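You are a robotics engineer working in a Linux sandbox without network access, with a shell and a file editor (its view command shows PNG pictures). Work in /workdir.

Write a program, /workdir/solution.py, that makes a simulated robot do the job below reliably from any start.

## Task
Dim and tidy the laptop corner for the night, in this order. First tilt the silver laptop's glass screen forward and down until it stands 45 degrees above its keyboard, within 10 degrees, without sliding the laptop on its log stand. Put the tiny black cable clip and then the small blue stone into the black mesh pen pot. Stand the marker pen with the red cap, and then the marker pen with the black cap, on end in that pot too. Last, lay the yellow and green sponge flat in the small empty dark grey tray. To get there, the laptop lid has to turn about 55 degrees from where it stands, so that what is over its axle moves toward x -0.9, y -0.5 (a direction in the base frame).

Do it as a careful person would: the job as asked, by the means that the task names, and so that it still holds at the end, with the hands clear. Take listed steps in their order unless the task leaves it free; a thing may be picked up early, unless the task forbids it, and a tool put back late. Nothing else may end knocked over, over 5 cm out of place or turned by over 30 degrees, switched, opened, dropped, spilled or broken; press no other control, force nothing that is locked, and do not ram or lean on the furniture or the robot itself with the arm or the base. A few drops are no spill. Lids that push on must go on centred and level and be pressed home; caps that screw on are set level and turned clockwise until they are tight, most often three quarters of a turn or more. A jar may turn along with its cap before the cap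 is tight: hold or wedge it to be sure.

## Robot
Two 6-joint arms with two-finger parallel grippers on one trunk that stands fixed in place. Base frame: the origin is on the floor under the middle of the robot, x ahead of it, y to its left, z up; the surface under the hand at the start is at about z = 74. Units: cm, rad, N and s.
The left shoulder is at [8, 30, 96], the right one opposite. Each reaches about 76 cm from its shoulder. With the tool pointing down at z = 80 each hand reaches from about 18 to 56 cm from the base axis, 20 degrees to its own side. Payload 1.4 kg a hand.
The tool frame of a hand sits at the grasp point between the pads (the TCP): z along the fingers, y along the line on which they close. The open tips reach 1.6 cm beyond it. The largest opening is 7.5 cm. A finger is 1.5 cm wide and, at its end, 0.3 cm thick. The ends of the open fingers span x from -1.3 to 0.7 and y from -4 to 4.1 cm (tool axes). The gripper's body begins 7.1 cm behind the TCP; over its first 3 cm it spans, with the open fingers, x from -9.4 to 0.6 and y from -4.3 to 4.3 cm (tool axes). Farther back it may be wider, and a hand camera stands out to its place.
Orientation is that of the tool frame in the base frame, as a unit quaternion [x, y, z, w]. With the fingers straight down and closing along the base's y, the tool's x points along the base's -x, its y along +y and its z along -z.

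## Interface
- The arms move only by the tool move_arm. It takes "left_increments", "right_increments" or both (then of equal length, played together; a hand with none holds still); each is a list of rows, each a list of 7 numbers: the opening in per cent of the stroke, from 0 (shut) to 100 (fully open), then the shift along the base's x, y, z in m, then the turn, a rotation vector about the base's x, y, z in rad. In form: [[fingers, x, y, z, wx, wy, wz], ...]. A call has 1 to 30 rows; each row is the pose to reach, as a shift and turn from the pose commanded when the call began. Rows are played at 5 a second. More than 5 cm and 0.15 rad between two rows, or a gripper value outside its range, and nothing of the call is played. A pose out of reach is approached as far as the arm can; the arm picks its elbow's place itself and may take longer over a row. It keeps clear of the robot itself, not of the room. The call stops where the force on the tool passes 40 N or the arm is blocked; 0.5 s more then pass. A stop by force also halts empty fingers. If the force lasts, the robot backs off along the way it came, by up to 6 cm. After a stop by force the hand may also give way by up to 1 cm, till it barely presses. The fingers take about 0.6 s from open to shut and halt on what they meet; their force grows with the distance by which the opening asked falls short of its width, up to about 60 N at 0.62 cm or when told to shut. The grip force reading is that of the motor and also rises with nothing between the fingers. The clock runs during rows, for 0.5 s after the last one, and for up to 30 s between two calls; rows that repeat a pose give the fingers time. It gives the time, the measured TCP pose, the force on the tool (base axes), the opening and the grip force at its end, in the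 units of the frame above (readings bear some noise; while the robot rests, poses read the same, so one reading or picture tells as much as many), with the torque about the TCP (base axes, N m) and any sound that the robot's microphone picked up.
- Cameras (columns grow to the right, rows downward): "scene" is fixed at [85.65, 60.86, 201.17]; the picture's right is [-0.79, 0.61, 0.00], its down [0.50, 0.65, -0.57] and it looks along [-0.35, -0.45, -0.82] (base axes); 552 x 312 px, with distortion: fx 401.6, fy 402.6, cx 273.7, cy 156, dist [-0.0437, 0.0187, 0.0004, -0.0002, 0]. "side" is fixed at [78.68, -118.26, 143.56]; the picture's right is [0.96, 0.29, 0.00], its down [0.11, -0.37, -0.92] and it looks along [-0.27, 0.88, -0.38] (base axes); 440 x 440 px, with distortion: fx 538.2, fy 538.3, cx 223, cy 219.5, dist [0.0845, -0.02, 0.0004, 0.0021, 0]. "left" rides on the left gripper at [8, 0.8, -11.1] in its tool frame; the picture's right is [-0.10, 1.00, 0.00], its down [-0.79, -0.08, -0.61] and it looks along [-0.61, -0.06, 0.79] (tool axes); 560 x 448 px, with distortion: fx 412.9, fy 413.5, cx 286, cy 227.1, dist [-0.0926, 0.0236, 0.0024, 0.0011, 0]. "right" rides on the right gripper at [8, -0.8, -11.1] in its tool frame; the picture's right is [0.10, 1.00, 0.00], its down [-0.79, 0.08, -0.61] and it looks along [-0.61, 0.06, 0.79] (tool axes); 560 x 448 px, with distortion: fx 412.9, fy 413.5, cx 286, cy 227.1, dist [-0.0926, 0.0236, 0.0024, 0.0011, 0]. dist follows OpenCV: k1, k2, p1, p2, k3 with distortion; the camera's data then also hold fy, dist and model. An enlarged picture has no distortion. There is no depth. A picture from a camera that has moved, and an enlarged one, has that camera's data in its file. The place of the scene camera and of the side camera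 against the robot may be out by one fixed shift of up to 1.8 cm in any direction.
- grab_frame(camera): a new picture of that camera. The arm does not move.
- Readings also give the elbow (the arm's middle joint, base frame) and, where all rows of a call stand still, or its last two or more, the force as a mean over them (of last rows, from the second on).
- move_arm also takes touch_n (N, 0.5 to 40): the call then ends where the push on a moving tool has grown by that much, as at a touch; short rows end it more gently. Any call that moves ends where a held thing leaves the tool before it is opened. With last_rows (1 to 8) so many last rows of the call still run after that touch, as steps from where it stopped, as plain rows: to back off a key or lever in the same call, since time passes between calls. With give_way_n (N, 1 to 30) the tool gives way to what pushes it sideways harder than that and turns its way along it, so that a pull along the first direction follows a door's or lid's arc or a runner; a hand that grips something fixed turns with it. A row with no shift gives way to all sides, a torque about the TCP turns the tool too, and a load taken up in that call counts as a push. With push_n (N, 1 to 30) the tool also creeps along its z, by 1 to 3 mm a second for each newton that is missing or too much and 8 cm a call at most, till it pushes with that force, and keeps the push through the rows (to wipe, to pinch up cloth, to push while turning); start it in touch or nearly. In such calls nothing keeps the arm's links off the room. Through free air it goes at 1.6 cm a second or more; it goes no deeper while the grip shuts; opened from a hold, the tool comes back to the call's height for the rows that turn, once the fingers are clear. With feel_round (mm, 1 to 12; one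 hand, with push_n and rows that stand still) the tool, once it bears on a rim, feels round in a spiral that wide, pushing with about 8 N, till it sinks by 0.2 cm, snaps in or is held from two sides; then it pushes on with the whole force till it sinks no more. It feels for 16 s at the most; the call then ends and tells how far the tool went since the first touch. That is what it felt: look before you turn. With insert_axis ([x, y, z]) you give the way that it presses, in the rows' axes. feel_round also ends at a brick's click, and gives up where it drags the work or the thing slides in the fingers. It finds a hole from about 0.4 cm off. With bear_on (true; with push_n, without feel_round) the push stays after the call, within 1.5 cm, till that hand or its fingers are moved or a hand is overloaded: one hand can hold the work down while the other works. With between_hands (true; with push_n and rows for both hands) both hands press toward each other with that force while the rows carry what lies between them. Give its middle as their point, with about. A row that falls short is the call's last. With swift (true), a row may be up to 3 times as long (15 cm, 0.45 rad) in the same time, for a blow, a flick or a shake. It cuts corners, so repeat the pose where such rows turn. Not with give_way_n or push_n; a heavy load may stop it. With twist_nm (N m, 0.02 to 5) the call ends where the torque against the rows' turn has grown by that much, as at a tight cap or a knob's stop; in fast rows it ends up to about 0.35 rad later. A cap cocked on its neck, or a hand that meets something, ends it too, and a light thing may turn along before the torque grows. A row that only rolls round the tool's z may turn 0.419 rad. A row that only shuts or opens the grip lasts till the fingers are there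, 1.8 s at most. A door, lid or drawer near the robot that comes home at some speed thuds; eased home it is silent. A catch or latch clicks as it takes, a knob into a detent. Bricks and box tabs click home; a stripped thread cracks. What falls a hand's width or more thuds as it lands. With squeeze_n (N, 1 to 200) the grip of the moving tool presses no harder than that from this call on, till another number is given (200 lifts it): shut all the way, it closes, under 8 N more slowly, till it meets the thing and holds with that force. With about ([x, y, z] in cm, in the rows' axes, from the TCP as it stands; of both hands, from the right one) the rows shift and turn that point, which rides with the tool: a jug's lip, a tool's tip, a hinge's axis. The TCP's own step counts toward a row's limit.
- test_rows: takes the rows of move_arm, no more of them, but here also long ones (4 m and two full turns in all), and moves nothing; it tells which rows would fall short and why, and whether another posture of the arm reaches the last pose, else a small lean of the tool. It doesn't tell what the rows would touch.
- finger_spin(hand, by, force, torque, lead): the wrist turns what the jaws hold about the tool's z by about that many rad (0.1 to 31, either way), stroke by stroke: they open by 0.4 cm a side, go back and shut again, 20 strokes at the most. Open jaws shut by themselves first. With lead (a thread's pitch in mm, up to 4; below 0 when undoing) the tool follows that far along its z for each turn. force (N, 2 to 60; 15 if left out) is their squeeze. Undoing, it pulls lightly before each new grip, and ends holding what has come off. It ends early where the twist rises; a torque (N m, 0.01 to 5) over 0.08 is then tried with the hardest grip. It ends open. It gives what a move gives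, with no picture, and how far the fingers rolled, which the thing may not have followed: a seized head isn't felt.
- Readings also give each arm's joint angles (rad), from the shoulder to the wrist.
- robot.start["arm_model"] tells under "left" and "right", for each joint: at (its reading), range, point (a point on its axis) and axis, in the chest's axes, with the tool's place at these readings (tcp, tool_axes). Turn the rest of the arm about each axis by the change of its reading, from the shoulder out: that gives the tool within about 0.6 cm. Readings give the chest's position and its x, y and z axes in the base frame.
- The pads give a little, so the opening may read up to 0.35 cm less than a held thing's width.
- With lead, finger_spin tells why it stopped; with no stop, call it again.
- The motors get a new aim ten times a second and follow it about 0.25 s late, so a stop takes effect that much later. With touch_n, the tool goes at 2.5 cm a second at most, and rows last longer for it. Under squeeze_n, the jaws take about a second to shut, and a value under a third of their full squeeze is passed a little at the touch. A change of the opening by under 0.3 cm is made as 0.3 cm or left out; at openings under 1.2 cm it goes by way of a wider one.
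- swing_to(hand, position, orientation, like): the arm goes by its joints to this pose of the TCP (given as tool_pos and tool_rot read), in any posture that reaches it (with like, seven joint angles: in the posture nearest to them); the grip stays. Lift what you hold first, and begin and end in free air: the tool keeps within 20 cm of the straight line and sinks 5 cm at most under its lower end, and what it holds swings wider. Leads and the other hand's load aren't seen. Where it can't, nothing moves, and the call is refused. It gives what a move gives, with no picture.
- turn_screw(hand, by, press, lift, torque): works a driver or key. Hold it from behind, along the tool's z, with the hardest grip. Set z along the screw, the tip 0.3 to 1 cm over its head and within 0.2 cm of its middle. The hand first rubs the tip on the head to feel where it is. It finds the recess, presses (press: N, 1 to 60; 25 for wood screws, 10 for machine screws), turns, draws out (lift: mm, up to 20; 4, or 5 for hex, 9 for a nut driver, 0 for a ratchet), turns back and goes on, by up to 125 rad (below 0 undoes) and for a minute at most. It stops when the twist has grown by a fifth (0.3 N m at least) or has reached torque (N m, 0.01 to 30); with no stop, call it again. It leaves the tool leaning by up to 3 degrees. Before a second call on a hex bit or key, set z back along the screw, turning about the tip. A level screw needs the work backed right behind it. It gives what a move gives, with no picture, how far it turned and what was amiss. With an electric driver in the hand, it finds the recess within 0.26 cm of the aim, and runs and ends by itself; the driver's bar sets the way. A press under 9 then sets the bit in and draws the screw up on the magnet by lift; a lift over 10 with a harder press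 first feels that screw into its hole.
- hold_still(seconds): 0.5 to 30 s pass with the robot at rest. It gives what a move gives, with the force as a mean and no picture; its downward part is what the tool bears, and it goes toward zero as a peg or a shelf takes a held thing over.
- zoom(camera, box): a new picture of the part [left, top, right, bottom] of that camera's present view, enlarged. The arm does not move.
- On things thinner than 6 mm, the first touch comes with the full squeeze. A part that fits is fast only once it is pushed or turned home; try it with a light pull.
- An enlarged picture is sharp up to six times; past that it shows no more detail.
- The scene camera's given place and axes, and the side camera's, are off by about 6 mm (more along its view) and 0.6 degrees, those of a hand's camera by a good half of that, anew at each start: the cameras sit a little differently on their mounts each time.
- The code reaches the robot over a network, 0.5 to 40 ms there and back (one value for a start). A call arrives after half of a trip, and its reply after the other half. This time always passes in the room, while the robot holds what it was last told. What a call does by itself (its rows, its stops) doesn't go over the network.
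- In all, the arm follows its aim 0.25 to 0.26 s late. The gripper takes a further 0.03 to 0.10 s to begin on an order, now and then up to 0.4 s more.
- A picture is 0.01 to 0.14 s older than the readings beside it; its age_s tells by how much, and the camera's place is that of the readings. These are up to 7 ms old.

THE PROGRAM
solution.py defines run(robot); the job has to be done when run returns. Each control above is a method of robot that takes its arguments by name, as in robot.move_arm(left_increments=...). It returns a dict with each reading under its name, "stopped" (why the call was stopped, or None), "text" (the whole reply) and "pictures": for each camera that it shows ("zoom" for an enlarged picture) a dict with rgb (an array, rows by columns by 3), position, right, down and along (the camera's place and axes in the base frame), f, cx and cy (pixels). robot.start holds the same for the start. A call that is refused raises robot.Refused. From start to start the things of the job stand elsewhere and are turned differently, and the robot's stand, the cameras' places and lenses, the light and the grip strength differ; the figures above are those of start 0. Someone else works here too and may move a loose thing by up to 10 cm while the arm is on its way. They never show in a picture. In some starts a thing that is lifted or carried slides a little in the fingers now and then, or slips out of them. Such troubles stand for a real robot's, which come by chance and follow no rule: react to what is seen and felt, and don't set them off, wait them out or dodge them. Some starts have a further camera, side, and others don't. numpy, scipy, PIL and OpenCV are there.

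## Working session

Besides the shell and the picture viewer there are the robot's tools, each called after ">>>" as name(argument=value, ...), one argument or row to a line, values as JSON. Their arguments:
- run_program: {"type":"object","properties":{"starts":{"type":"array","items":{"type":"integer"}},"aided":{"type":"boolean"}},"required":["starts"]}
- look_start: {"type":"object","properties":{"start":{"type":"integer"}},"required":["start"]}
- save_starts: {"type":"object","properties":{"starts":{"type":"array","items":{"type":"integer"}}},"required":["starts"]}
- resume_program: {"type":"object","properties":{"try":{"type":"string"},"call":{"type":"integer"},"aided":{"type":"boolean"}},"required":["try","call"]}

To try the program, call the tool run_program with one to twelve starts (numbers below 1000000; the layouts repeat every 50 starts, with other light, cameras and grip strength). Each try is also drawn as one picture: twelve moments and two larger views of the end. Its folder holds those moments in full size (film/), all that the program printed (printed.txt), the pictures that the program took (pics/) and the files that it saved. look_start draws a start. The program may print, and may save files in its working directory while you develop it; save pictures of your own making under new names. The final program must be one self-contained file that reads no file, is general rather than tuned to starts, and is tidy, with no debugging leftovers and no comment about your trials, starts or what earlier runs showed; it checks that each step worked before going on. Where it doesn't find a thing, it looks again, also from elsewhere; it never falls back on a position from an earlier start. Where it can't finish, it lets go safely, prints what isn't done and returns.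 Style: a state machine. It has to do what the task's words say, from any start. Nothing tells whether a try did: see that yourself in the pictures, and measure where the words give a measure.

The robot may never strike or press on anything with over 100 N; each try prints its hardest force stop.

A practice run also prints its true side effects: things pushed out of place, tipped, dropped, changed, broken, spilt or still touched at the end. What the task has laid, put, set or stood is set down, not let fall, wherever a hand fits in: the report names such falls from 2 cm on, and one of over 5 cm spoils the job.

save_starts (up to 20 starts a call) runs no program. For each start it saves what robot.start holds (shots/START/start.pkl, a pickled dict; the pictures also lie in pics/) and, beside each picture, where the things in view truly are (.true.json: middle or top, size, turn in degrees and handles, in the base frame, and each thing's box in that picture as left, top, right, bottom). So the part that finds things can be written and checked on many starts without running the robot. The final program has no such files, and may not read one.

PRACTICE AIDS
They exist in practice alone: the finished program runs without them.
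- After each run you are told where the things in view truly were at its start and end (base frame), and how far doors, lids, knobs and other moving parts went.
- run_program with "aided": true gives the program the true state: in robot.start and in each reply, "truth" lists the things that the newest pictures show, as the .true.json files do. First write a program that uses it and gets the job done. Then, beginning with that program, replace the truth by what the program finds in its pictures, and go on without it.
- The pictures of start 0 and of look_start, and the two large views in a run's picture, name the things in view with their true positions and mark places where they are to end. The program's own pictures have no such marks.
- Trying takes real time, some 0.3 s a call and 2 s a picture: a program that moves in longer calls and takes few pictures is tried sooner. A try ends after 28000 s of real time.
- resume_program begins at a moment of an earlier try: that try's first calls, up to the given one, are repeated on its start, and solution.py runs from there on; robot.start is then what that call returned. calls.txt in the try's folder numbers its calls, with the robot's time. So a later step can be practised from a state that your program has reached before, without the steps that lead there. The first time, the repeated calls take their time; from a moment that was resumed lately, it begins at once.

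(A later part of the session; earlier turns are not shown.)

```bash
cd /workdir; cat src/p1_geometry.py src/p2_arm.py src/p4_scene.py
```

```text
"""Dim and tidy the laptop corner for the night.

The left hand tilts the laptop's lid. The right hand then puts the clip and the stone into the
pen pot, stands the two markers in it and lays the sponge in the tray.

Things are found by fitting their outlines in the pictures of the hand cameras. All pictures are
adjusted together with the errors of the arms' joints, so the arms calibrate themselves as they
look. A state machine (class Job) runs the steps and checks each before it goes on.

Lengths are in cm, angles in rad; a pose is a 4 x 4 matrix in the base frame.
"""
from dataclasses import dataclass, replace
from enum import Enum, auto
from functools import lru_cache
from itertools import islice, product

import cv2
import numpy as np
from scipy import fft
from scipy.optimize import least_squares
from scipy.spatial.transform import Rotation

DEG = np.pi / 180
UP = np.array([0.0, 0.0, 1.0])
DESK = 74.0


# --------------------------------------------------------------------------------- geometry

def turn(x=0.0, y=0.0, z=0.0):
    """The pose that turns by this rotation vector."""
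    pose = np.eye(4)
    pose[:3, :3] = cv2.Rodrigues(np.array([x, y, z], float))[0]
    return pose


def shift(x=0.0, y=0.0, z=0.0):
    """The pose that shifts by this vector."""
    pose = np.eye(4)
    pose[:3, 3] = x, y, z
    return pose


def apply(pose, points):
    return np.asarray(points, float) @ pose[:3, :3].T + pose[:3, 3]


def invert(pose):
    back = np.eye(4)
    back[:3, :3] = pose[:3, :3].T
    back[:3, 3] = -pose[:3, 3] @ pose[:3, :3]
    return back


def placed(pose, point, at=(0, 0, 0)):
    """The pose with the same orientation whose local point `at` lies on `point`."""
    return shift(*(point - apply(pose, at))) @ pose


def difference(start, end):
    """The shift and the rotation vector, in base axes, that lead from one pose to another."""
    rotation = Rotation.from_matrix(end[:3, :3] @ start[:3, :3].T)
    return np.r_[end[:3, 3] - start[:3, 3], rotation.as_rotvec()]


def moved(pose, step):
    """The pose after such a shift and rotation vector."""
    return placed(turn(*step[3:]) @ pose, pose[:3, 3] + step[:3])


def wrapped(angle, period=2 * np.pi):
    return (angle + period / 2) % period - period / 2


def toward(heading):
    return np.array([np.cos(heading), np.sin(heading), 0.0])


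def derivative(pose_of, values):
    """How a pose shifts and turns with each of the values that it depends on (6 x n)."""
    pose, step = pose_of(values), 1e-3
    columns = [difference(pose, pose_of(values + step * unit)) for unit in np.eye(len(values))]
    return np.array(columns).T / step


def pointing(heading, tilt=0.0, roll=0.0):
    """Fingers down, then tilted toward a heading, then rolled about their own direction."""
    return turn(z=heading) @ turn(y=np.pi - tilt) @ turn(z=roll)


def slab(length, width, radius, bottom, top, x=0.0, steps=4):
    """The corner points of a box with rounded upright edges."""
    ring = [(x + sx * (length / 2 - radius) + radius * np.cos(angle),
             sy * (width / 2 - radius) + radius * np.sin(angle))
            for quarter, (sx, sy) in enumerate(((1, 1), (-1, 1), (-1, -1), (1, -1)))
            for angle in (quarter + np.linspace(0, 1, steps)) * np.pi / 2]
    return np.array([(*point, z) for z in (bottom, top) for point in ring])


def disc(radius, bottom, top):
    return slab(2 * radius, 2 * radius, radius, bottom, top, steps=8)


def ring(radius, count, height=0.0):
    """Evenly spread points on a level circle."""
    angles = np.linspace(0, 2 * np.pi, count, endpoint=False)
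    return np.c_[radius * np.cos(angles), radius * np.sin(angles), np.full(count, height)]


def rod(start, end, radius, height):
    """Points round both ends of a cylinder that lies along x."""
    angles = np.linspace(0, 2 * np.pi, 16, endpoint=False)
    return np.array([(x, radius * np.cos(a), height + radius * np.sin(a))
                     for x in (start, end) for a in angles])


# ------------------------------------------------------------------------------------- arms

UPPER_ARM, FOREARM, WRIST, ELBOW_BEND = 26.4, 25.22, 7.39, 0.2402
WRIST_TO_TCP = np.array([4.36, 0.0, 16.65])
JOINT_LOW = np.array([-2.5, -1.45, 0.36, -1.49, -1.49, -2.03])
JOINT_HIGH = np.array([2.5, 2.0, 2.95, 1.49, 1.49, 2.03])
STROKE = 7.5
TOUCH = 18.0                         # N; the joints' friction alone reads nearly as much
TIP = 1.6
# Sections through a finger in tool axes: z, x of its hollow edge, thickness. Its straight edge
# lies at FINGER_EDGE.
FINGER = ((TIP, -0.75, 0.3), (0.5, -1.7, 0.6), (-1.5, -3.4, 1.0), (-3.5, -5.5, 1.6),
          (-4.6, -7.2, 2.0), (-5.4, -9.7, 2.4), (-7.1, -9.7, 2.5))
FINGER_EDGE = 0.7

# How far an arm may be expected to differ from its readings.
JOINT_OFFSET = np.array([0.6, 0.6, 0.6, 2.5, 2.5, 2.5]) * DEG
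JOINT_SAG = np.array([0.0, 0.005, 0.008, 0.03, 0.03, 0.0]) * DEG      # per cm of the hand's lever
JOINT_PLAY = 0.15 * DEG
BASE_SHIFT, MOUNT_TURN, MOUNT_SHIFT = 0.5, 0.4 * DEG, 0.4
ARM_ERRORS = 21
JOINT_LAG = np.array([0.2, 0.6, 0.38, 0.32, 0.28, 0.25]) * DEG         # how far friction holds a joint back


@lru_cache(maxsize=None)
def hand_spheres(width, sign):
    """Spheres (x, y, z, radius) in tool axes that fill the fingers, the gripper's body and its camera."""
    heights, edges, thicknesses = np.array(FINGER[::-1]).T
    spheres = []
    for z in (1.35, 0.6, -0.3, -1.3, -2.5, -3.8, -5.0, -6.3):
        edge, radius = np.interp(z, heights, edges), np.interp(z, heights, thicknesses) / 2
        across = np.linspace(edge + radius, FINGER_EDGE - radius, int((FINGER_EDGE - edge) / 1.8) + 2)
        spheres += [(x, side * (width / 2 + radius), z, radius) for x in across for side in (-1, 1)]
    spheres += [(x, y, -8.6, 1.7) for x in (-8, -5.6, -3.2, -0.8) for y in (-3, 0, 3)]
    spheres += [(-WRIST_TO_TCP[0], 0, z, 3.6) for z in (-12, -15)]
    spheres += [(x, -0.8 * sign, -12.6, 1.2) for x in (0, 2.5, 5)] + [(8.3, -0.8 * sign, -12.9, 2.1)]
    return np.array(spheres)


class Setback(Exception):
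    """A step did not go as planned; the state machine decides what to do about it."""


class Obstructed(Setback):
    """A move was stopped by a force."""


class Arm:
    """One arm: its kinematics, corrected by the errors found so far, and its moves."""

    def __init__(self, robot, side):
        self.robot, self.side = robot, side
        self.sign = 1 if side == "right" else -1
        self.base = np.array([6.0, -30.0 * self.sign, 96.0])
        self.errors = np.zeros(ARM_ERRORS)
        self.opening = STROKE
        self.lag = np.zeros(6)
        self.read(robot.start)
        self.home = self.joints
        self.home_place = self.nominal(self.home)[:3, 3]
        picture = robot.start["pictures"][side]
        camera = shift(*picture["position"])
        axes = np.array([picture["right"], picture["down"], picture["along"]]).T
        camera[:3, :3] = Rotation.from_matrix(axes).as_matrix()
        self.mount = invert(self.nominal(self.home)) @ camera
        self.lens = np.array([[picture["f"], 0, picture["cx"]],
                              [0, picture.get("fy", picture["f"]), picture["cy"]], [0, 0, 1]])
        self.picture_size = picture["rgb"].shape[:2]
        self.mount_leeway = MOUNT_SHIFT
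        self.base_shift = np.zeros(3)
        self.desk_colour = np.array([140.0, 138.0, 128.0])

    def read(self, reply):
        angles = reply[self.side + "_joint angles"]
        self.joints = np.array([self.sign * angles[0], angles[1], angles[3], angles[4],
                                self.sign * (angles[5] - np.pi / 2), self.sign * angles[6]])
        self.width = reply[self.side + "_width"]
        self.time = reply["time"]

    def links(self, joints):
        """The frames of the six joints by the drawing, from the shoulder out."""
        pan = shift(*self.base) @ turn(z=joints[0])
        shoulder = pan @ shift(x=2.0) @ turn(y=joints[1])
        elbow = shoulder @ shift(z=UPPER_ARM) @ turn(y=joints[2] - ELBOW_BEND)
        pitch = elbow @ shift(z=FOREARM) @ turn(y=joints[3] + ELBOW_BEND)
        yaw = pitch @ shift(z=WRIST) @ turn(x=joints[4])
        return pan, shoulder, elbow, pitch, yaw, yaw @ turn(z=joints[5])

    def nominal(self, joints):
        """The tool's pose by the drawing, as the robot reads it."""
        return self.links(joints)[-1] @ shift(*WRIST_TO_TCP)

    def slack(self, joints, errors):
        """By how much the joints truly differ from their readings."""
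        links = self.links(joints)
        hand = apply(links[-1], (0, 0, 8))
        levers = np.zeros(6)
        for index, axis in ((1, 1), (2, 1), (3, 1), (4, 0)):
            (ax, ay), (dx, dy) = links[index][:2, axis], hand[:2] - links[index][:2, 3]
            levers[index] = ay * dx - ax * dy
        return JOINT_OFFSET * errors[:6] + JOINT_SAG * levers * errors[6:12]

    def drift(self, errors):
        """The shift of the whole arm; its readings are about right in the home pose."""
        home = self.nominal(self.home + self.slack(self.home, errors))[:3, 3]
        return self.home_place - home + BASE_SHIFT * errors[12:15]

    def calibrate(self, errors):
        self.errors, self.base_shift = errors, self.drift(errors)

    def tool(self, joints=None, play=0.0, errors=None):
        """The tool's true pose at these readings (the present ones if none are given)."""
        joints = self.joints if joints is None else joints
        drift = self.base_shift if errors is None else self.drift(errors)
        slack = self.slack(joints, self.errors if errors is None else errors)
        return shift(*drift) @ self.nominal(joints + slack + JOINT_PLAY * play)

    def camera_mount(self, errors=None):
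        """The camera's true pose in tool axes."""
        errors = self.errors if errors is None else errors
        return shift(*self.mount_leeway * errors[18:21]) @ turn(*MOUNT_TURN * errors[15:18]) @ self.mount

    def solve(self, pose):
        """The readings at which the tool truly has this pose, or None if it is out of reach."""
        wrist = apply(pose, -WRIST_TO_TCP) - self.base - self.base_shift
        pan = np.arctan2(wrist[1], wrist[0])
        axes = turn(z=-pan) @ pose
        pitch = np.arctan2(axes[0, 2], axes[2, 2]) % (2 * np.pi)
        out = np.hypot(wrist[0], wrist[1]) - 2.0 - WRIST * np.sin(pitch)
        high = wrist[2] - WRIST * np.cos(pitch)
        cosine = (out ** 2 + high ** 2 - UPPER_ARM ** 2 - FOREARM ** 2) / (2 * UPPER_ARM * FOREARM)
        if abs(cosine) > 1:
            return None
        bend = np.arccos(cosine)
        lift = np.arctan2(out, high) - np.arctan2(FOREARM * np.sin(bend), UPPER_ARM + FOREARM * cosine)
        joints = np.array([pan, lift, bend + ELBOW_BEND, pitch - lift - bend - ELBOW_BEND,
                           -np.arcsin(np.clip(axes[1, 2], -1, 1)), np.arctan2(axes[1, 0], axes[1, 1])])
        if np.any(joints < JOINT_LOW - 0.15) or np.any(joints > JOINT_HIGH + 0.15):
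            return None
        joints = joints - self.slack(joints, self.errors)
        return joints if np.all(joints > JOINT_LOW) and np.all(joints < JOINT_HIGH) else None

    def skin(self, joints, width):
        """Spheres (x, y, z, radius) that fill the hand, from the fingertips back, and the forearm."""
        links = self.links(joints + self.slack(joints, self.errors))
        hand = hand_spheres(round(width, 1), self.sign)
        tool = links[-1] @ shift(*WRIST_TO_TCP)
        elbow, wrist = links[2][:3, 3], links[3][:3, 3]
        forearm = [links[4][:3, 3], *np.linspace(wrist, elbow, 6)]
        return np.r_[np.c_[apply(tool, hand[:, :3]) + self.base_shift, hand[:, 3]],
                     np.c_[forearm + self.base_shift, np.full(len(forearm), 4.0)]]

    def straight(self, start, end):
        """The joint path of a straight move between two poses, or None if it is out of reach."""
        step = difference(start, end)
        count = int(max(np.linalg.norm(step[:3]) / 2.5, np.linalg.norm(step[3:]) / 0.1)) + 1
        path = [self.solve(moved(start, step * k / count)) for k in range(1, count + 1)]
        return None if any(joints is None for joints in path) else path

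    def subdivide(self, start, path, pace):
        """The joint path in steps that move the tool by no more than `pace` each."""
        steps = []
        for end in path:
            probes = [self.nominal(start + t * (end - start)) for t in np.linspace(0, 1, 5)]
            moves = np.array([difference(a, b) for a, b in zip(probes, probes[1:])]) * 4
            count = int(max(np.linalg.norm(moves[:, :3], axis=1).max() / pace,
                            np.linalg.norm(moves[:, 3:], axis=1).max() / 0.1, np.abs(end - start).max() / 0.12)) + 1
            steps += [start + (end - start) * k / count for k in range(1, count + 1)]
            start = end
        return steps

    def play(self, poses, **options):
        """One call of move_arm through these poses of the drawing."""
        here = self.nominal(self.joints)
        rows = [[100 * self.opening / STROKE, *difference(here, pose) * [.01, .01, .01, 1, 1, 1]]
                for pose in poses]
        reply = self.robot.move_arm(**{self.side + "_increments": np.array(rows).tolist()}, **options)
        self.read(reply)
        if reply["stopped"]:
            raise (Obstructed if "force" in reply["stopped"] else Setback)(reply["stopped"])

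    def follow(self, path, pace=3.0, **options):
        """Moves along a joint path, each joint led by as much as it lags. It eases into the end and waits
        there till the arm has stopped swinging."""
        while path:
            steps = self.subdivide(self.joints, path, pace)
            steps, path = [self.joints] + steps[:26], steps[26:]
            lags = [self.lag]
            for step in np.diff(steps, axis=0):
                lags.append(np.clip(lags[-1] + 6 * step, -JOINT_LAG, JOINT_LAG))
            aims = np.array(steps) + [lags[1], *lags[1:]] - self.lag
            self.lag = lags[-1]
            self.play([self.nominal(aim) for aim in (*aims[:-1], 0.3 * aims[-2] + 0.7 * aims[-1], *[aims[-1]] * 3)], **options)

    def slide(self, pose, within=None, pace=2.5, **options):
        """Moves the tool straight to a pose and, if asked, corrects it till it is within so many cm."""
        for _ in range(4 if within else 1):
            path = self.straight(self.tool(), pose)
            if path is None:
                raise Setback("a pose is out of reach")
            self.follow(path, pace, **options)
            if within and np.linalg.norm(self.tool()[:3, 3] - pose[:3, 3]) < within:
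                return

    def lower(self, pose, within=0.3, pace=1.2):
        """Slides gently to a pose and tells by how much it fell short. Where something is in the way,
        it takes back the strain that the soft joints have built up."""
        strain, short = np.zeros(6), 1.7
        for _ in range(4):
            try:
                self.slide(pose, pace=pace, touch_n=TOUCH)
                strain += difference(self.tool(), pose)
            except Obstructed:
                strain[:] = 0
            before, short = short, np.linalg.norm(self.tool()[:3, 3] - pose[:3, 3])
            if short < within or short > max(0.6, before - 0.2):
                break
        if short > max(within, 0.6):
            self.slide(moved(self.tool(), -0.7 * strain))
        return short

    def descend(self, poses, within=0.2):
        """Lowers through these poses, each of which corrects the error at the one before, and tells by how
        much it fell short of the last."""
        if all(self.lower(pose, within=0.9, pace=1.6) < 0.9 for pose in poses[:-1]):
            return self.lower(poses[-1], within)
        return max(1.0, np.linalg.norm(self.tool()[:3, 3] - poses[-1][:3, 3]))

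    def grip(self, opening, **options):
        self.opening = float(np.clip(opening, 0, STROKE))
        self.play([self.nominal(self.joints)] * 4, **options)


# ------------------------------------------------------------------------------------ scene

SURE = 0.55                          # the match from which a thing counts as seen
NEARBY = np.array([1.0, 1.0, 0.1, 0.3, 1e-3])


class Scene:
    """What all the pictures tell together: where the things are and how the arms err."""

    def __init__(self, arms):
        self.arms = arms
        self.views = []
        self.things = {}
        self.lying = {}                  # where the clip and the stone lie, from the pot's middle
        self.standing = {}               # points along the markers in the pot, from its middle
        self.blocked = []                # spots at which a marker did not reach the pot's floor
        self.failures = []               # tool poses in which something went wrong
        self.bare = np.zeros(MAP_X.shape, bool)       # the cells of the map in which the desk has been seen
        self.clutter = np.full(MAP_X.shape, 99.0, np.float32)

    def attach(self, thing, view, sighting):
        """Counts the edges round a sighting in one picture as those of this thing."""
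        view.outlines[thing] = view.outline(sighting, 3)

    def adjust(self, scales=(6, 3, 2)):
        """Fits the arms' errors, each picture's joint play and all things to all edges seen."""
        views = [view for view in self.views if view.outlines]
        things = list(dict.fromkeys(thing for view in views for thing in view.outlines))
        sizes = [ARM_ERRORS] * len(self.arms) + [6] * len(views) + [5] * len(things)
        slots = dict(zip([*self.arms, *views, *things], np.split(np.arange(sum(sizes)), np.cumsum(sizes))))
        stiffness = np.concatenate([np.ones(sum(sizes) - 5 * len(things))] + [t.leeway ** -2.0 for t in things])
        for scale in scales:
            strain = np.concatenate([arm.errors for arm in self.arms] + [view.play for view in views]
                                    + [thing.state - thing.expected for thing in things])
            matrix, pull = np.diag(stiffness), stiffness * strain
            for view in views:
                for thing, outline in view.outlines.items():
                    errors, by_state, by_camera = view.misfit(outline, thing)
                    rows = np.c_[by_camera @ view.motion, by_state]
                    slot = np.r_[slots[view.arm], slots[view], slots[thing]]
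                    weighted = rows.T * weights(errors, scale)
                    matrix[np.ix_(slot, slot)] += weighted @ rows
                    pull[slot] += weighted @ errors
            step = -np.linalg.solve(matrix, pull)
            for arm in self.arms:
                arm.calibrate(arm.errors + step[slots[arm]])
            for thing in things:
                thing.state += step[slots[thing]]
            for view in views:
                view.play += step[slots[view]]
            for view in self.views:
                view.camera = view.locate(np.r_[view.arm.errors, view.play])

    def survey(self, views):
        """Calibrates an arm on the plainest things in its pictures, then finds all things in them."""
        find_fingertips(views)
        self.views += views
        for kind in (SPONGE, TRAY, POT, RED_MARKER, STONE):
            finds = [(view, sighting) for view in views
                     for quality, sighting in search(kind, [view], most=2) if quality > SURE]
            groups = [[(view, other) for view, other in finds if sighting.resembles(other)] for _, sighting in finds]
            group = max(groups, key=len, default=[])
            if len(group) > 1:
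                thing = group[0][1].copy()
                for view, sighting in group:
                    sighting.state[3] = thing.state[3] + wrapped(sighting.state[3] - thing.state[3], kind.period)
                    self.attach(thing, view, sighting)
        self.adjust((200, 60, 20, 8, 4, 2, 2))
        for view in views:
            view.outlines.clear()
        self.map_clutter(views)
        for kind in DESK_KINDS:
            self.find(kind, views)
        self.adjust()
        self.map_clutter(views)

    def renew(self, kinds, views):
        """Finds these things anew, wherever they are now; returns those that the pictures do not show.
        The black marker is found before the clip, which its cap resembles."""
        sought = [kind for kind in DESK_KINDS if kind in kinds or kind is BLACK_MARKER and CLIP in kinds]
        earlier = {kind: self.things.pop(kind) for kind in sought if kind in self.things}
        self.map_clutter(views)
        missing = {kind for kind in sought if self.find(kind, views) is None} & kinds
        self.things = {**earlier, **self.things}
        self.adjust()
        self.map_clutter(views)
        return missing

    def observe(self, view, wanted=None):
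        """Adds a picture; returns the wanted thing as it shows it, if that is about where it was."""
        self.views.append(view)
        sightings = {kind: self.confirm(kind, view, kind in (wanted, POT)) for kind in DESK_KINDS}
        self.adjust((4, 2))
        return sightings.get(wanted)

    def find(self, kind, views):
        """Searches these pictures for a thing, and takes note of it where it is found."""
        others = [thing for other, thing in self.things.items() if other not in (kind, LID)]
        for quality, thing in search(kind, views):
            if quality > SURE and self.lies_free(thing) and not any(other.covers(thing.state[:3], 0.3) for other in others):
                self.things[kind] = thing
                for view in views:
                    self.confirm(kind, view)
                return thing
        return None

    def lies_free(self, thing):
        """Whether there is bare desk round a thing, as there is not round a key or a knot that looks like it."""
        length, width, _ = thing.kind.size
        around = np.vstack([slab(length + 2 * gap, width + 2 * gap, width / 2 + gap, 0, 0, steps=7) for gap in (1.2, 2.2)])
        return np.mean(self.from_clutter(apply(thing.pose, around)) > 0) > 0.4

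    def confirm(self, kind, view, follow=False):
        """The thing as this picture shows it, if it shows it where it was; to follow it, also a little way off."""
        thing = self.things.get(kind)
        if thing is None or view.sees(thing) < (0.25 if follow else 0.6):
            return None
        sighting = thing.copy()
        seen = fit(sighting, [view], NEARBY) > SURE * (0.6 if kind in MARKERS and follow else 0.9)
        if seen and (follow or sighting.distance(thing) < 1.0):
            if sighting.distance(thing) > 1.0:
                thing = self.things[kind] = sighting.copy()
            if thing.cue is None:
                self.attach(thing, view, sighting)
        if kind is POT and (seen or view.sees(thing) < 0.6):
            view.hide(apply(thing.pose, kind.points))
        return sighting if seen else None

    def align(self, view):
        """Calibrates an arm on the pot, if this picture shows it."""
        pot = self.things[POT].copy()
        sightings = [Thing(POT, pot.state + [0, 0, lift, 0, 0]) for lift in (0, -1.2, 1.2)]
        quality, sighting = max(((fit_rim(seed, [view], 4.0), seed) for seed in sightings), key=lambda find: find[0])
        print("align", round(quality, 2), sighting.state[:3] - pot.state[:3])
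        if quality > 0.7 * SURE:
            pot.leeway = np.array([0.1, 0.1, 0.03, 1.0, 1e-3])
            self.views.append(view)
            self.attach(pot, view, sighting)
            self.adjust((100, 30, 10, 4, 2))

    def find_lid(self, view):
        """The lid as this picture shows it, or None."""
        quality, sighting = search_lid(view)
        if quality < SURE:
            return None
        self.views.append(view)
        self.attach(self.things.setdefault(LID, sighting.copy()), view, sighting)
        view.reset()
        self.adjust((100, 30, 10, 4, 2))
        return sighting

    def measure_lid(self, view):
        """The lid's angle in this picture, or None."""
        seeds = [Thing(LID, np.r_[self.things[LID].state[:4], angle]) for angle in np.arange(15, 115, 5) * DEG]
        fits = [refine(seed, [view], (14, 7, 4), np.array([0.7, 0.7, 0.7, 0.03, 0.1])) for seed in seeds]
        lid = max(fits, key=lambda fit: match(fit, [view]))
        if match(lid, [view]) < SURE:
            return None
        self.things[LID].state[4] = lid.state[4]
        return lid.state[4]

    def map_clutter(self, views):
        """Finds, for each cell, how far it is from anything that is neither bare desk nor a known thing."""
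        values, shown = from_above(views, "desk", DESK)
        known = np.zeros(MAP_X.shape, np.uint8)
        for kind, thing in self.things.items():
            if kind is not LID:
                corners = apply(thing.pose, slab(*kind.size[:2], 0.5, 0, 0))[:, :2]
                cv2.fillConvexPoly(known, hull(cells_at(corners)).astype(np.int32), 1)
        self.bare |= ((values * shown).max(axis=0) > 0.5) | (cv2.dilate(known, round_brush(7)) > 0)
        bare = cv2.morphologyEx(self.bare.astype(np.uint8), cv2.MORPH_CLOSE, round_brush(3))
        _, labels = cv2.connectedComponents(cv2.morphologyEx(bare, cv2.MORPH_OPEN, round_brush(4)))
        desk = labels == np.bincount(labels.ravel(), labels.ravel() > 0).argmax()
        front = MAP_X[0, np.argmax(desk.sum(axis=0) > 20 / CELL)]
        free = (desk | (MAP_X < front + 1)).astype(np.uint8)
        self.clutter = CELL * (cv2.distanceTransform(free, cv2.DIST_L2, 3)
                               - cv2.distanceTransform(1 - free, cv2.DIST_L2, 3))

    def from_clutter(self, points):
        """How far these points are from clutter, as seen from above; below 0 within it."""
        return sample(self.clutter, np.clip(cells_at(points), 0, np.array(MAP_X.shape[::-1]) - 1))
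```

```bash
cd /workdir; cat src/p6_job.py
```

```text
# -------------------------------------------------------------------------------------- job

def stance(x, y, z, heading, tilt):
    return shift(x, y, z) @ pointing(heading, tilt)


def down_to(pose, *heights):
    return [shift(z=height) @ pose for height in (*heights, 0)]


DESK_VIEWS = [stance(*values) for values in (
    (40, -28, 96, 0, 0.4), (40, -24, 100, 1.2, 0.4), (32, -44, 98, 0.8, -0.1), (26, -42, 95, 0.7, 0.3),
    (24, -30, 97, 0.2, 0), (22, -10, 98, 0.3, 0), (30, -22, 100, -0.7, 0.1), (32, -26, 100, -1.1, 0.3))]
FURTHER_DESK_VIEWS = [stance(*values) for values in (
    (46, -42, 96, -0.5, 0.2), (50, -30, 97, 0.3, 0.1), (46, -16, 98, 0.9, 0.1), (32, -8, 96, 1.0, 0.1),
    (26, -20, 94, 0.4, -0.3), (28, -44, 95, -0.8, -0.2))]
LID_VIEWS = {"right": [stance(28, -22, 106, 0.8, 1.1), stance(28, -10, 98, 0.9, 1.2), stance(32, -16, 98, 0.8, 1.2)],
             "left": [stance(32, 32, 98, 0, 1.0), stance(24, 26, 106, 0.4, 0.9), stance(32, 20, 98, 0.4, 1.1)]}
REST = {"right": stance(28, -36, 98, 0, 0.2), "left": stance(24, 48, 98, 0.7, 0.2)}

LID_GOAL, LID_TOLERANCE = 45 * DEG, 6 * DEG
SQUEEZE = {CLIP: 15, STONE: 25, RED_MARKER: 25, BLACK_MARKER: 25, SPONGE: 2}
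GRIP_WIDTH = {CLIP: (1.0, 3.0), STONE: (1.8, 3.8), RED_MARKER: (1.2, 2.3), BLACK_MARKER: (1.2, 2.3), SPONGE: (2.0, 7.0)}
STEPS = {LID: "tilt the laptop's screen to 45 degrees", CLIP: "put the cable clip into the pot",
         STONE: "put the blue stone into the pot", RED_MARKER: "stand the marker with the red cap in the pot",
         BLACK_MARKER: "stand the marker with the black cap in the pot", SPONGE: "lay the sponge in the tray"}
MOST_SETBACKS, MOST_STATES, MOST_PROBES = 8, 70, 5       # for each step
MOST_TIME = 1090.0


class State(Enum):
    SURVEY = auto()
    FIND_LID = auto()
    TILT_LID = auto()
    CHECK_LID = auto()
    SEARCH = auto()
    APPROACH = auto()
    GRASP = auto()
    AIM = auto()
    PUT_IN = auto()
    OFFER = auto()
    STAND = auto()
    LAY = auto()
    SET_DOWN = auto()
    CHECK_POT = auto()
    CHECK_TRAY = auto()
    RECOVER = auto()
    FINISH = auto()
    DONE = auto()


class Job:
    """The state machine. Each state is a method of the same name that returns the next state."""

    def __init__(self, robot):
        self.robot = robot
        self.right, self.left = Arm(robot, "right"), Arm(robot, "left")
        self.scene = Scene([self.right, self.left])
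        self.todo = list(STEPS)
        self.plan = None
        self.hold = None
        self.feet = {}                   # the end that each marker in the pot stands on
        self.lost = set()                # the things that have to be searched for
        self.released = False            # whether the thing was last seen in or over its place ...
        self.gone = False                # ... and has since been looked for all over the desk in vain
        self.watching = False            # whether the left hand has come to look at the pot
        self.setbacks = self.states = self.blind_looks = 0

    def run(self):
        state = State.SURVEY
        while state is not State.DONE:
            self.states += 1
            try:
                state = getattr(self, state.name.lower())()
            except (Setback, self.robot.Refused) as trouble:
                print(f"Setback in {state.name}: {trouble}")
                self.setbacks += 1
                state = State.DONE if state is State.FINISH else State.RECOVER
            spent = self.setbacks > MOST_SETBACKS or self.states > MOST_STATES or self.right.time > MOST_TIME
            if spent and state is not State.DONE:
                state = State.FINISH
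        for kind in self.todo:
            print(f"Not done: {STEPS[kind]}.")

    # Helpers

    @property
    def kind(self):
        return self.todo[0]

    @property
    def target(self):
        return TRAY if self.kind is SPONGE else POT

    @property
    def load(self):
        return self.hold.parts() if self.hold else ()

    def step_done(self):
        print(f"Done: {STEPS[self.todo.pop(0)]}.")
        self.released = self.gone = False
        self.lost.clear()
        self.setbacks = self.states = self.blind_looks = 0
        return State.APPROACH if self.todo else State.FINISH

    def lose(self, kind):
        self.lost.add(kind)
        return Setback(f"the {kind.name} is not where it was")

    def room(self, arm, *ignore):
        return Room(self.scene, arm, self.hold if arm is self.right else None, ignore)

    def go(self, arm, pose, *ignore):
        goal = arm.solve(pose)
        if goal is None:
            raise Setback("a pose is out of reach")
        arm.follow(self.room(arm, *ignore).route(goal, max(arm.width, arm.opening)))

    def look(self, arm):
        picture = self.robot.grab_frame(camera=arm.side)["pictures"][arm.side]
        return View(arm, picture, self.load if arm is self.right else ())

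    def tour(self, arm, poses):
        """Pictures from those of the poses that are clear, one after the other."""
        for pose in poses:
            if self.room(arm).gap([pose], arm.width) > 1.5:
                self.go(arm, pose)
                yield self.look(arm)

    def sight(self, kind):
        """Takes a picture, brings the scene up to date with it and returns a thing as it lies from the hand."""
        view = self.look(self.right)
        sighting = self.scene.observe(view, kind)
        if sighting:
            view.play[:] = 0
            view.reset()
            fit(sighting, [view], NEARBY)
        return sighting

    def inspect(self, kind):
        """Two pictures of the pot or the tray from different sides."""
        self.right.opening = STROKE
        poses = viewpoints(self.room(self.right, kind if kind is TRAY else None), self.scene.things[kind], STROKE)
        views = list(self.tour(self.right, poses[:2]))
        if not views:
            raise Setback(f"the {kind.name} can't be looked at")
        return views

    def watch(self):
        """Takes the pot's place and the held marker's pose from the left hand's camera."""
        arm, scene, tool = self.left, self.scene, self.right.tool()
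        if not self.watching:
            poses = watchpoints(self.room(arm), tool, self.hold)
            if not poses:
                raise Setback("the left hand has no view of the pot")
            arm.opening = STROKE
            self.go(arm, poses[3 * self.blind_looks % len(poses)])
        view = self.look(arm)
        if not self.watching:
            self.watching = True
            scene.align(view)
            view.play[:] = 0
            view.reset()
        for part in hand_parts(self.right.width):
            view.hide(apply(tool, part))
        pot = scene.things[POT].copy()
        quality = fit_rim(pot, [view], 3.0)
        print("pot", round(quality, 2), pot.state[:3] - scene.things[POT].state[:3], end=" ")
        hold = find_held(view, tool, self.hold)
        if hold is None or quality < 0.7 * SURE:
            self.blind_looks += 1
            raise Setback("the left camera does not show the marker over the pot")
        self.hold, scene.things[POT] = hold, pot

    def park(self):
        if self.watching:
            self.go(self.left, REST["left"])
            self.watching = False

    def foot_at(self, place):
        """The planned pose with the held marker's foot at a place, which is given from the pot's middle."""
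        return placed(self.plan.pose, self.scene.things[POT].state[:3] + place, self.hold.ends()[0])

    def let_go(self, opening, retreat):
        """Opens the fingers where they are and withdraws them by this vector."""
        self.right.grip(opening)
        self.hold = None
        self.right.slide(shift(*retreat) @ self.right.tool(), pace=1.5)

    def let_go_of_sponge(self):
        """A fingertip that rubs up the sponge's side catches in it. So the hand begins to rise, which makes
        it swerve a little, before the fingers open."""
        self.right.slide(shift(z=0.9) @ self.right.tool(), pace=0.5)
        self.let_go(STROKE, 2.8 * UP)

    # The lid

    def survey(self):
        self.left.opening = 0
        self.left.slide(placed(self.left.tool(), np.array([26, self.left.tool()[1, 3], 95])))
        self.scene.survey(list(self.tour(self.right, DESK_VIEWS)))
        return State.FIND_LID

    def find_lid(self):
        for arm in (self.right, self.left):
            arm.opening = 0
            sightings = (self.scene.find_lid(view) for view in self.tour(arm, LID_VIEWS[arm.side]))
            if not list(islice(filter(None, sightings), 2)):
                raise Setback(f"the {arm.side} camera does not show the laptop's screen")
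        return State.TILT_LID

    def tilt_lid(self):
        arm, lid = self.left, self.scene.things[LID]
        poses = plan_tilting(self.room(arm, LID), lid, LID_GOAL + DEG)
        if poses is None:
            raise Setback("the lid is out of reach")
        self.go(arm, poses[0])
        arm.slide(poses[0], within=0.7)
        if arm.lower(poses[1], within=0.7) > 1.5:
            raise Setback("the fingers did not get behind the lid")
        try:
            arm.follow([arm.solve(pose) for pose in poses[2:-1]], pace=1.0)
        finally:
            edge = apply(arm.tool(), HOOK) - lid.state[:3]
            self.scene.things[LID] = Thing(LID, np.r_[lid.state[:4], np.arctan2(edge[2], edge @ toward(lid.state[3]))])
        arm.slide(poses[-1])
        self.go(arm, REST["left"])
        return State.CHECK_LID

    def check_lid(self):
        angles = (self.scene.measure_lid(view) for view in self.tour(self.right, LID_VIEWS["right"][::-1]))
        angle = next(filter(None, angles), None)
        if angle is None:
            raise Setback("the laptop's screen does not show")
        print(f"The screen stands at {angle / DEG:.0f} degrees.")
        if angle > LID_GOAL + LID_TOLERANCE:
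            raise Setback("the lid is not yet far enough down")
        return self.step_done() if angle > LID_GOAL - 10 * DEG else State.FINISH

    # Taking a thing

    def search(self):
        """Looks over the desk, near the hand first, till it has found what is lost."""
        arm, scene, views = self.right, self.scene, []
        self.lost |= {POT, TRAY, POT if self.hold else self.kind} - scene.things.keys()
        if not self.hold:
            arm.opening = STROKE
        hidden = hand_mask(arm, arm.opening, self.load)
        near = np.r_[ring(4, 6, DESK), ring(10, 12, DESK)] + arm.tool()[:3, 3] * [1, 1, 0]
        poses = sorted(DESK_VIEWS, key=lambda pose: -share_in_view(arm, pose, hidden, near))
        for view in self.tour(arm, poses + FURTHER_DESK_VIEWS):
            scene.observe(view)
            views.append(view)
            if len(views) % 2 == 0:
                self.lost = scene.renew(self.lost, views)
                if not self.lost:
                    return State.AIM if self.hold else State.APPROACH
        if self.lost == {self.kind} and self.released and self.target is POT:
            self.gone = True
            return State.CHECK_POT
        self.setbacks += 3
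        raise Setback("not to be found: " + ", ".join(kind.name for kind in self.lost))

    def approach(self):
        arm, kind = self.right, self.kind
        if not {kind, POT, TRAY} <= self.scene.things.keys():
            return State.SEARCH
        thing = self.scene.things[kind].copy()
        plan = self.plan = plan_grasp(self.scene, arm, thing)[0]
        if plan is None:
            self.lost.add(kind)
            raise Setback(f"there is no way to take the {kind.name}")
        arm.opening = plan.opening
        grip = invert(thing.pose) @ plan.pose
        for pose in (*viewpoints(self.room(arm, kind), thing, plan.opening, like=plan.pose)[:1], None):
            self.go(arm, shift(z=HOVER) @ plan.pose if pose is None else pose)
            sighting = self.sight(kind)
            if sighting is None:
                self.scene.failures.append(plan.pose)
                raise self.lose(kind)
            if sighting.distance(thing) > 1.2:
                return State.APPROACH
            sighting.state[2] = thing.state[2]
            if kind is STONE:
                sighting.state[3] = thing.state[3]
            plan.pose = sighting.pose @ grip
        return State.GRASP

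    def grasp(self):
        arm, plan, kind = self.right, self.plan, self.kind
        if arm.descend(down_to(plan.pose, 4.0, 2.2)) > 0.8:
            self.scene.failures.append(plan.pose)
            raise Setback(f"the fingers did not get round the {kind.name}")
        missed = invert(arm.tool()) @ plan.pose
        arm.grip(0, squeeze_n=SQUEEZE[kind])
        narrowest, widest = GRIP_WIDTH[kind]
        if not narrowest < arm.width < widest:
            arm.grip(plan.opening)
            raise Setback(f"the fingers missed the {kind.name}")
        self.hold = Hold(kind, missed @ plan.hold.pose, plan.hold.foot, arm.width)
        self.released = False
        del self.scene.things[kind]
        arm.slide(shift(z=HOVER) @ plan.pose, pace=1.5)
        return State.AIM

    # Placing it

    def aim(self):
        """Makes sure where the pot or the tray is."""
        arm, target = self.right, self.scene.things[self.target]
        plan = plan_placing(self.scene, arm, self.hold)
        if plan is None:
            return State.SET_DOWN
        like = plan.pose if self.kind is SPONGE else None
        poses = viewpoints(self.room(arm, self.target if like is not None else None), target, arm.width, self.load, like)
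        for pose in poses[:2]:
            self.go(arm, pose)
            sighting = self.sight(self.target)
            if sighting:
                self.scene.things[self.target] = resting(self.target, sighting.pose)
                return State.LAY if self.kind is SPONGE else State.OFFER if self.kind in MARKERS else State.PUT_IN
        raise self.lose(self.target)

    def put_in(self):
        arm, pot = self.right, self.scene.things[POT].copy()
        plan = plan_placing(self.scene, arm, self.hold)
        if plan is None:
            return State.SET_DOWN
        above = (DESK + POT_HEIGHT + 3 - apply(plan.pose, (0, 0, TIP))[2]) * UP
        self.go(arm, shift(*above) @ plan.pose)
        self.released = True
        sighting = self.sight(POT)
        if sighting is None and self.setbacks == 0 or sighting and sighting.distance(pot) > 1.5:
            raise Setback("the pot does not show under the hand")
        pose = shift(*((sighting or pot).state - pot.state)[:2]) @ plan.pose
        if arm.descend(down_to(pose, above[2] - 1.3, above[2] - 2.6), within=0.5) >= 1.0 or arm.width < self.hold.width - 0.6:
            self.scene.failures.append(pose)
            raise Setback(f"the {self.kind.name} did not get into the pot")
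        self.let_go(plan.opening, above)
        arm.grip(0)
        if arm.width > 0.5:
            self.hold = replace(self.plan.hold, width=arm.width)
            raise Setback(f"the {self.kind.name} stayed in the fingers")
        return State.CHECK_POT

    def offer(self):
        """Holds the marker over the pot, till the left camera shows it there as planned."""
        plan = self.plan = plan_placing(self.scene, self.right, self.hold)
        if plan is None:
            return State.SET_DOWN
        planned = self.foot_at(plan.way[0])
        self.go(self.right, planned)
        self.released = True
        self.watch()
        return State.STAND if np.linalg.norm(difference(planned, self.foot_at(plan.way[0]))) < 1.0 else State.OFFER

    def stand(self):
        arm, scene, plan = self.right, self.scene, self.plan
        way = [self.foot_at(place) for place in plan.way]
        arm.slide(way[1])
        arm.descend(way[2:], within=0.9)
        short = (arm.tool() - way[-1])[2, 3]
        print("short", round(short, 2), "spot", plan.way[-1], "score", round(plan.score, 1))
        if short > 3.2 or short > 1.0 and len(scene.blocked) < MOST_PROBES:
            arm.slide(way[0], pace=2.0)
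            if short > 3.2:
                scene.failures.append(plan.pose)
                raise Setback(f"the {self.kind.name} did not get into the pot")
            scene.blocked.append(plan.way[-1, :2])
            return State.OFFER
        self.feet[self.kind] = self.hold.foot
        ends = apply(arm.tool(), self.hold.ends())
        scene.standing[self.kind] = np.linspace(*ends, 18) - scene.things[POT].state[:3]
        scene.blocked.clear()
        self.let_go(plan.opening, (ends[1] - ends[0]) * 0.45)
        self.park()
        return State.CHECK_POT

    def lay(self):
        arm = self.right
        plan = plan_placing(self.scene, arm, self.hold)
        if plan is None:
            return State.SET_DOWN
        self.go(arm, shift(z=HOVER) @ plan.pose, TRAY)
        if arm.descend(down_to(plan.pose, 4.4, 3.0, 1.7), within=0.3) > 0.7:
            raise Setback("the sponge did not get into the tray")
        hold, seated = self.hold, arm.tool()
        self.let_go_of_sponge()
        sponge = search_tray([self.look(arm)], self.scene.things[TRAY])
        if sponge and sponge.state[2] > DESK + TRAY_FLOOR + 1.5:
            arm.slide(seated, pace=1.5)
            self.hold = hold
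            raise Setback("the sponge hangs on a finger")
        arm.slide(shift(z=HOVER) @ seated)
        return State.CHECK_TRAY

    def set_down(self):
        """Puts the held thing on a bare part of the desk, where it can be taken in a better way."""
        arm, hold = self.right, self.hold
        self.park()
        plans = plan_setting_down(self.room(arm), hold)
        if not plans:
            raise Setback("there is no bare place on the desk")
        rests = [(plan, resting(hold.kind, plan.pose @ hold.pose)) for plan in plans]
        handy = (rest for rest in rests if plan_grasp(self.scene, arm, rest[1])[1])
        plan, thing = next(handy, rests[0])
        self.go(arm, shift(z=HOVER) @ plan.pose)
        arm.descend(down_to(plan.pose, 3.5, 1.5), within=0.3)
        if hold.kind is SPONGE:
            self.let_go_of_sponge()
        else:
            self.let_go(plan.opening, HOVER * UP)
        self.scene.things[hold.kind] = thing
        return State.APPROACH

    # Checks

    def check_pot(self):
        scene, kind, views = self.scene, self.kind, self.inspect(POT)
        pot = scene.things[POT].copy()
        if fit(pot, views, NEARBY) < 0.8 * SURE:
            raise self.lose(POT)
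        scene.things[POT] = pot.copy()
        if kind in MARKERS:
            for marker, foot in self.feet.items():
                quality, points = search_standing(marker, foot, views, pot)
                print("standing", marker.name, round(quality, 2), points[[0, -1]] - pot.state[:3])
                if quality > 0.45:
                    scene.standing[marker] = points - pot.state[:3]
                    for view in views:
                        view.hide((points[:, None] + disc(0.6, 0, 0)).reshape(-1, 3))
            inside = kind in self.feet and quality > 0.45
        else:
            scene.lying = search_pot_floor(views, pot, kind is STONE)
            print("lying", {k.name: v for k, v in scene.lying.items()})
            inside = kind in scene.lying
        for view in views:
            view.hide(apply(pot.pose, POT.points))
        if not (inside and kind in MARKERS) and scene.find(kind, views):
            raise Setback(f"the {kind.name} lies beside the pot")
        return self.step_done() if inside or self.gone else State.SEARCH

    def check_tray(self):
        views, tray = self.inspect(TRAY), self.scene.things[TRAY].copy()
        sponge = search_tray(views, tray)
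        if sponge is None:
            raise Setback("the sponge does not show in the tray")
        bulk = apply(sponge.pose, LAID_SPONGES[-1].points)
        for view in views:
            view.hide(bulk)
        refine(tray, views, (12, 7, 4), NEARBY)
        corners = np.abs(apply(invert(tray.pose), bulk)[:, :2])
        print("sponge", corners.max(axis=0), tray.state - self.scene.things[TRAY].state)
        if abs(sponge.state[4]) < 0.1 and np.all(corners < np.array(TRAY_INSIDE) / 2 + 0.5):
            return self.step_done()
        self.scene.things[SPONGE] = Thing(SPONGE, (*sponge.state[:3], sponge.state[3] - np.pi / 2, 0), "not sponge")
        self.setbacks += 1
        return State.APPROACH

    # Setbacks and the end

    def recover(self):
        """Lifts the hands clear and takes stock."""
        for arm in (self.left, self.right):
            if self.room(arm).clearance(arm.joints, arm.width) < 1.0:
                arm.slide(shift(z=HOVER) @ arm.tool(), pace=2.0)
        self.park()
        if self.kind is LID:
            if LID not in self.scene.things or self.scene.things[LID].state[4] > 80 * DEG:
                return State.FIND_LID
            self.go(self.left, REST["left"])
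            return State.TILT_LID if self.scene.things[LID].state[4] > LID_GOAL + LID_TOLERANCE else State.CHECK_LID
        if self.hold:
            self.right.grip(0, squeeze_n=SQUEEZE[self.kind])
            if self.right.width < GRIP_WIDTH[self.kind][0]:
                self.hold = None
        if self.lost or not (self.hold or self.kind in self.scene.things):
            return State.SEARCH
        return State.AIM if self.hold else State.APPROACH

    def finish(self):
        if self.hold:
            self.set_down()
        for arm in (self.right, self.left):
            self.go(arm, REST[arm.side])
        return State.DONE


def run(robot):
    Job(robot).run()
```

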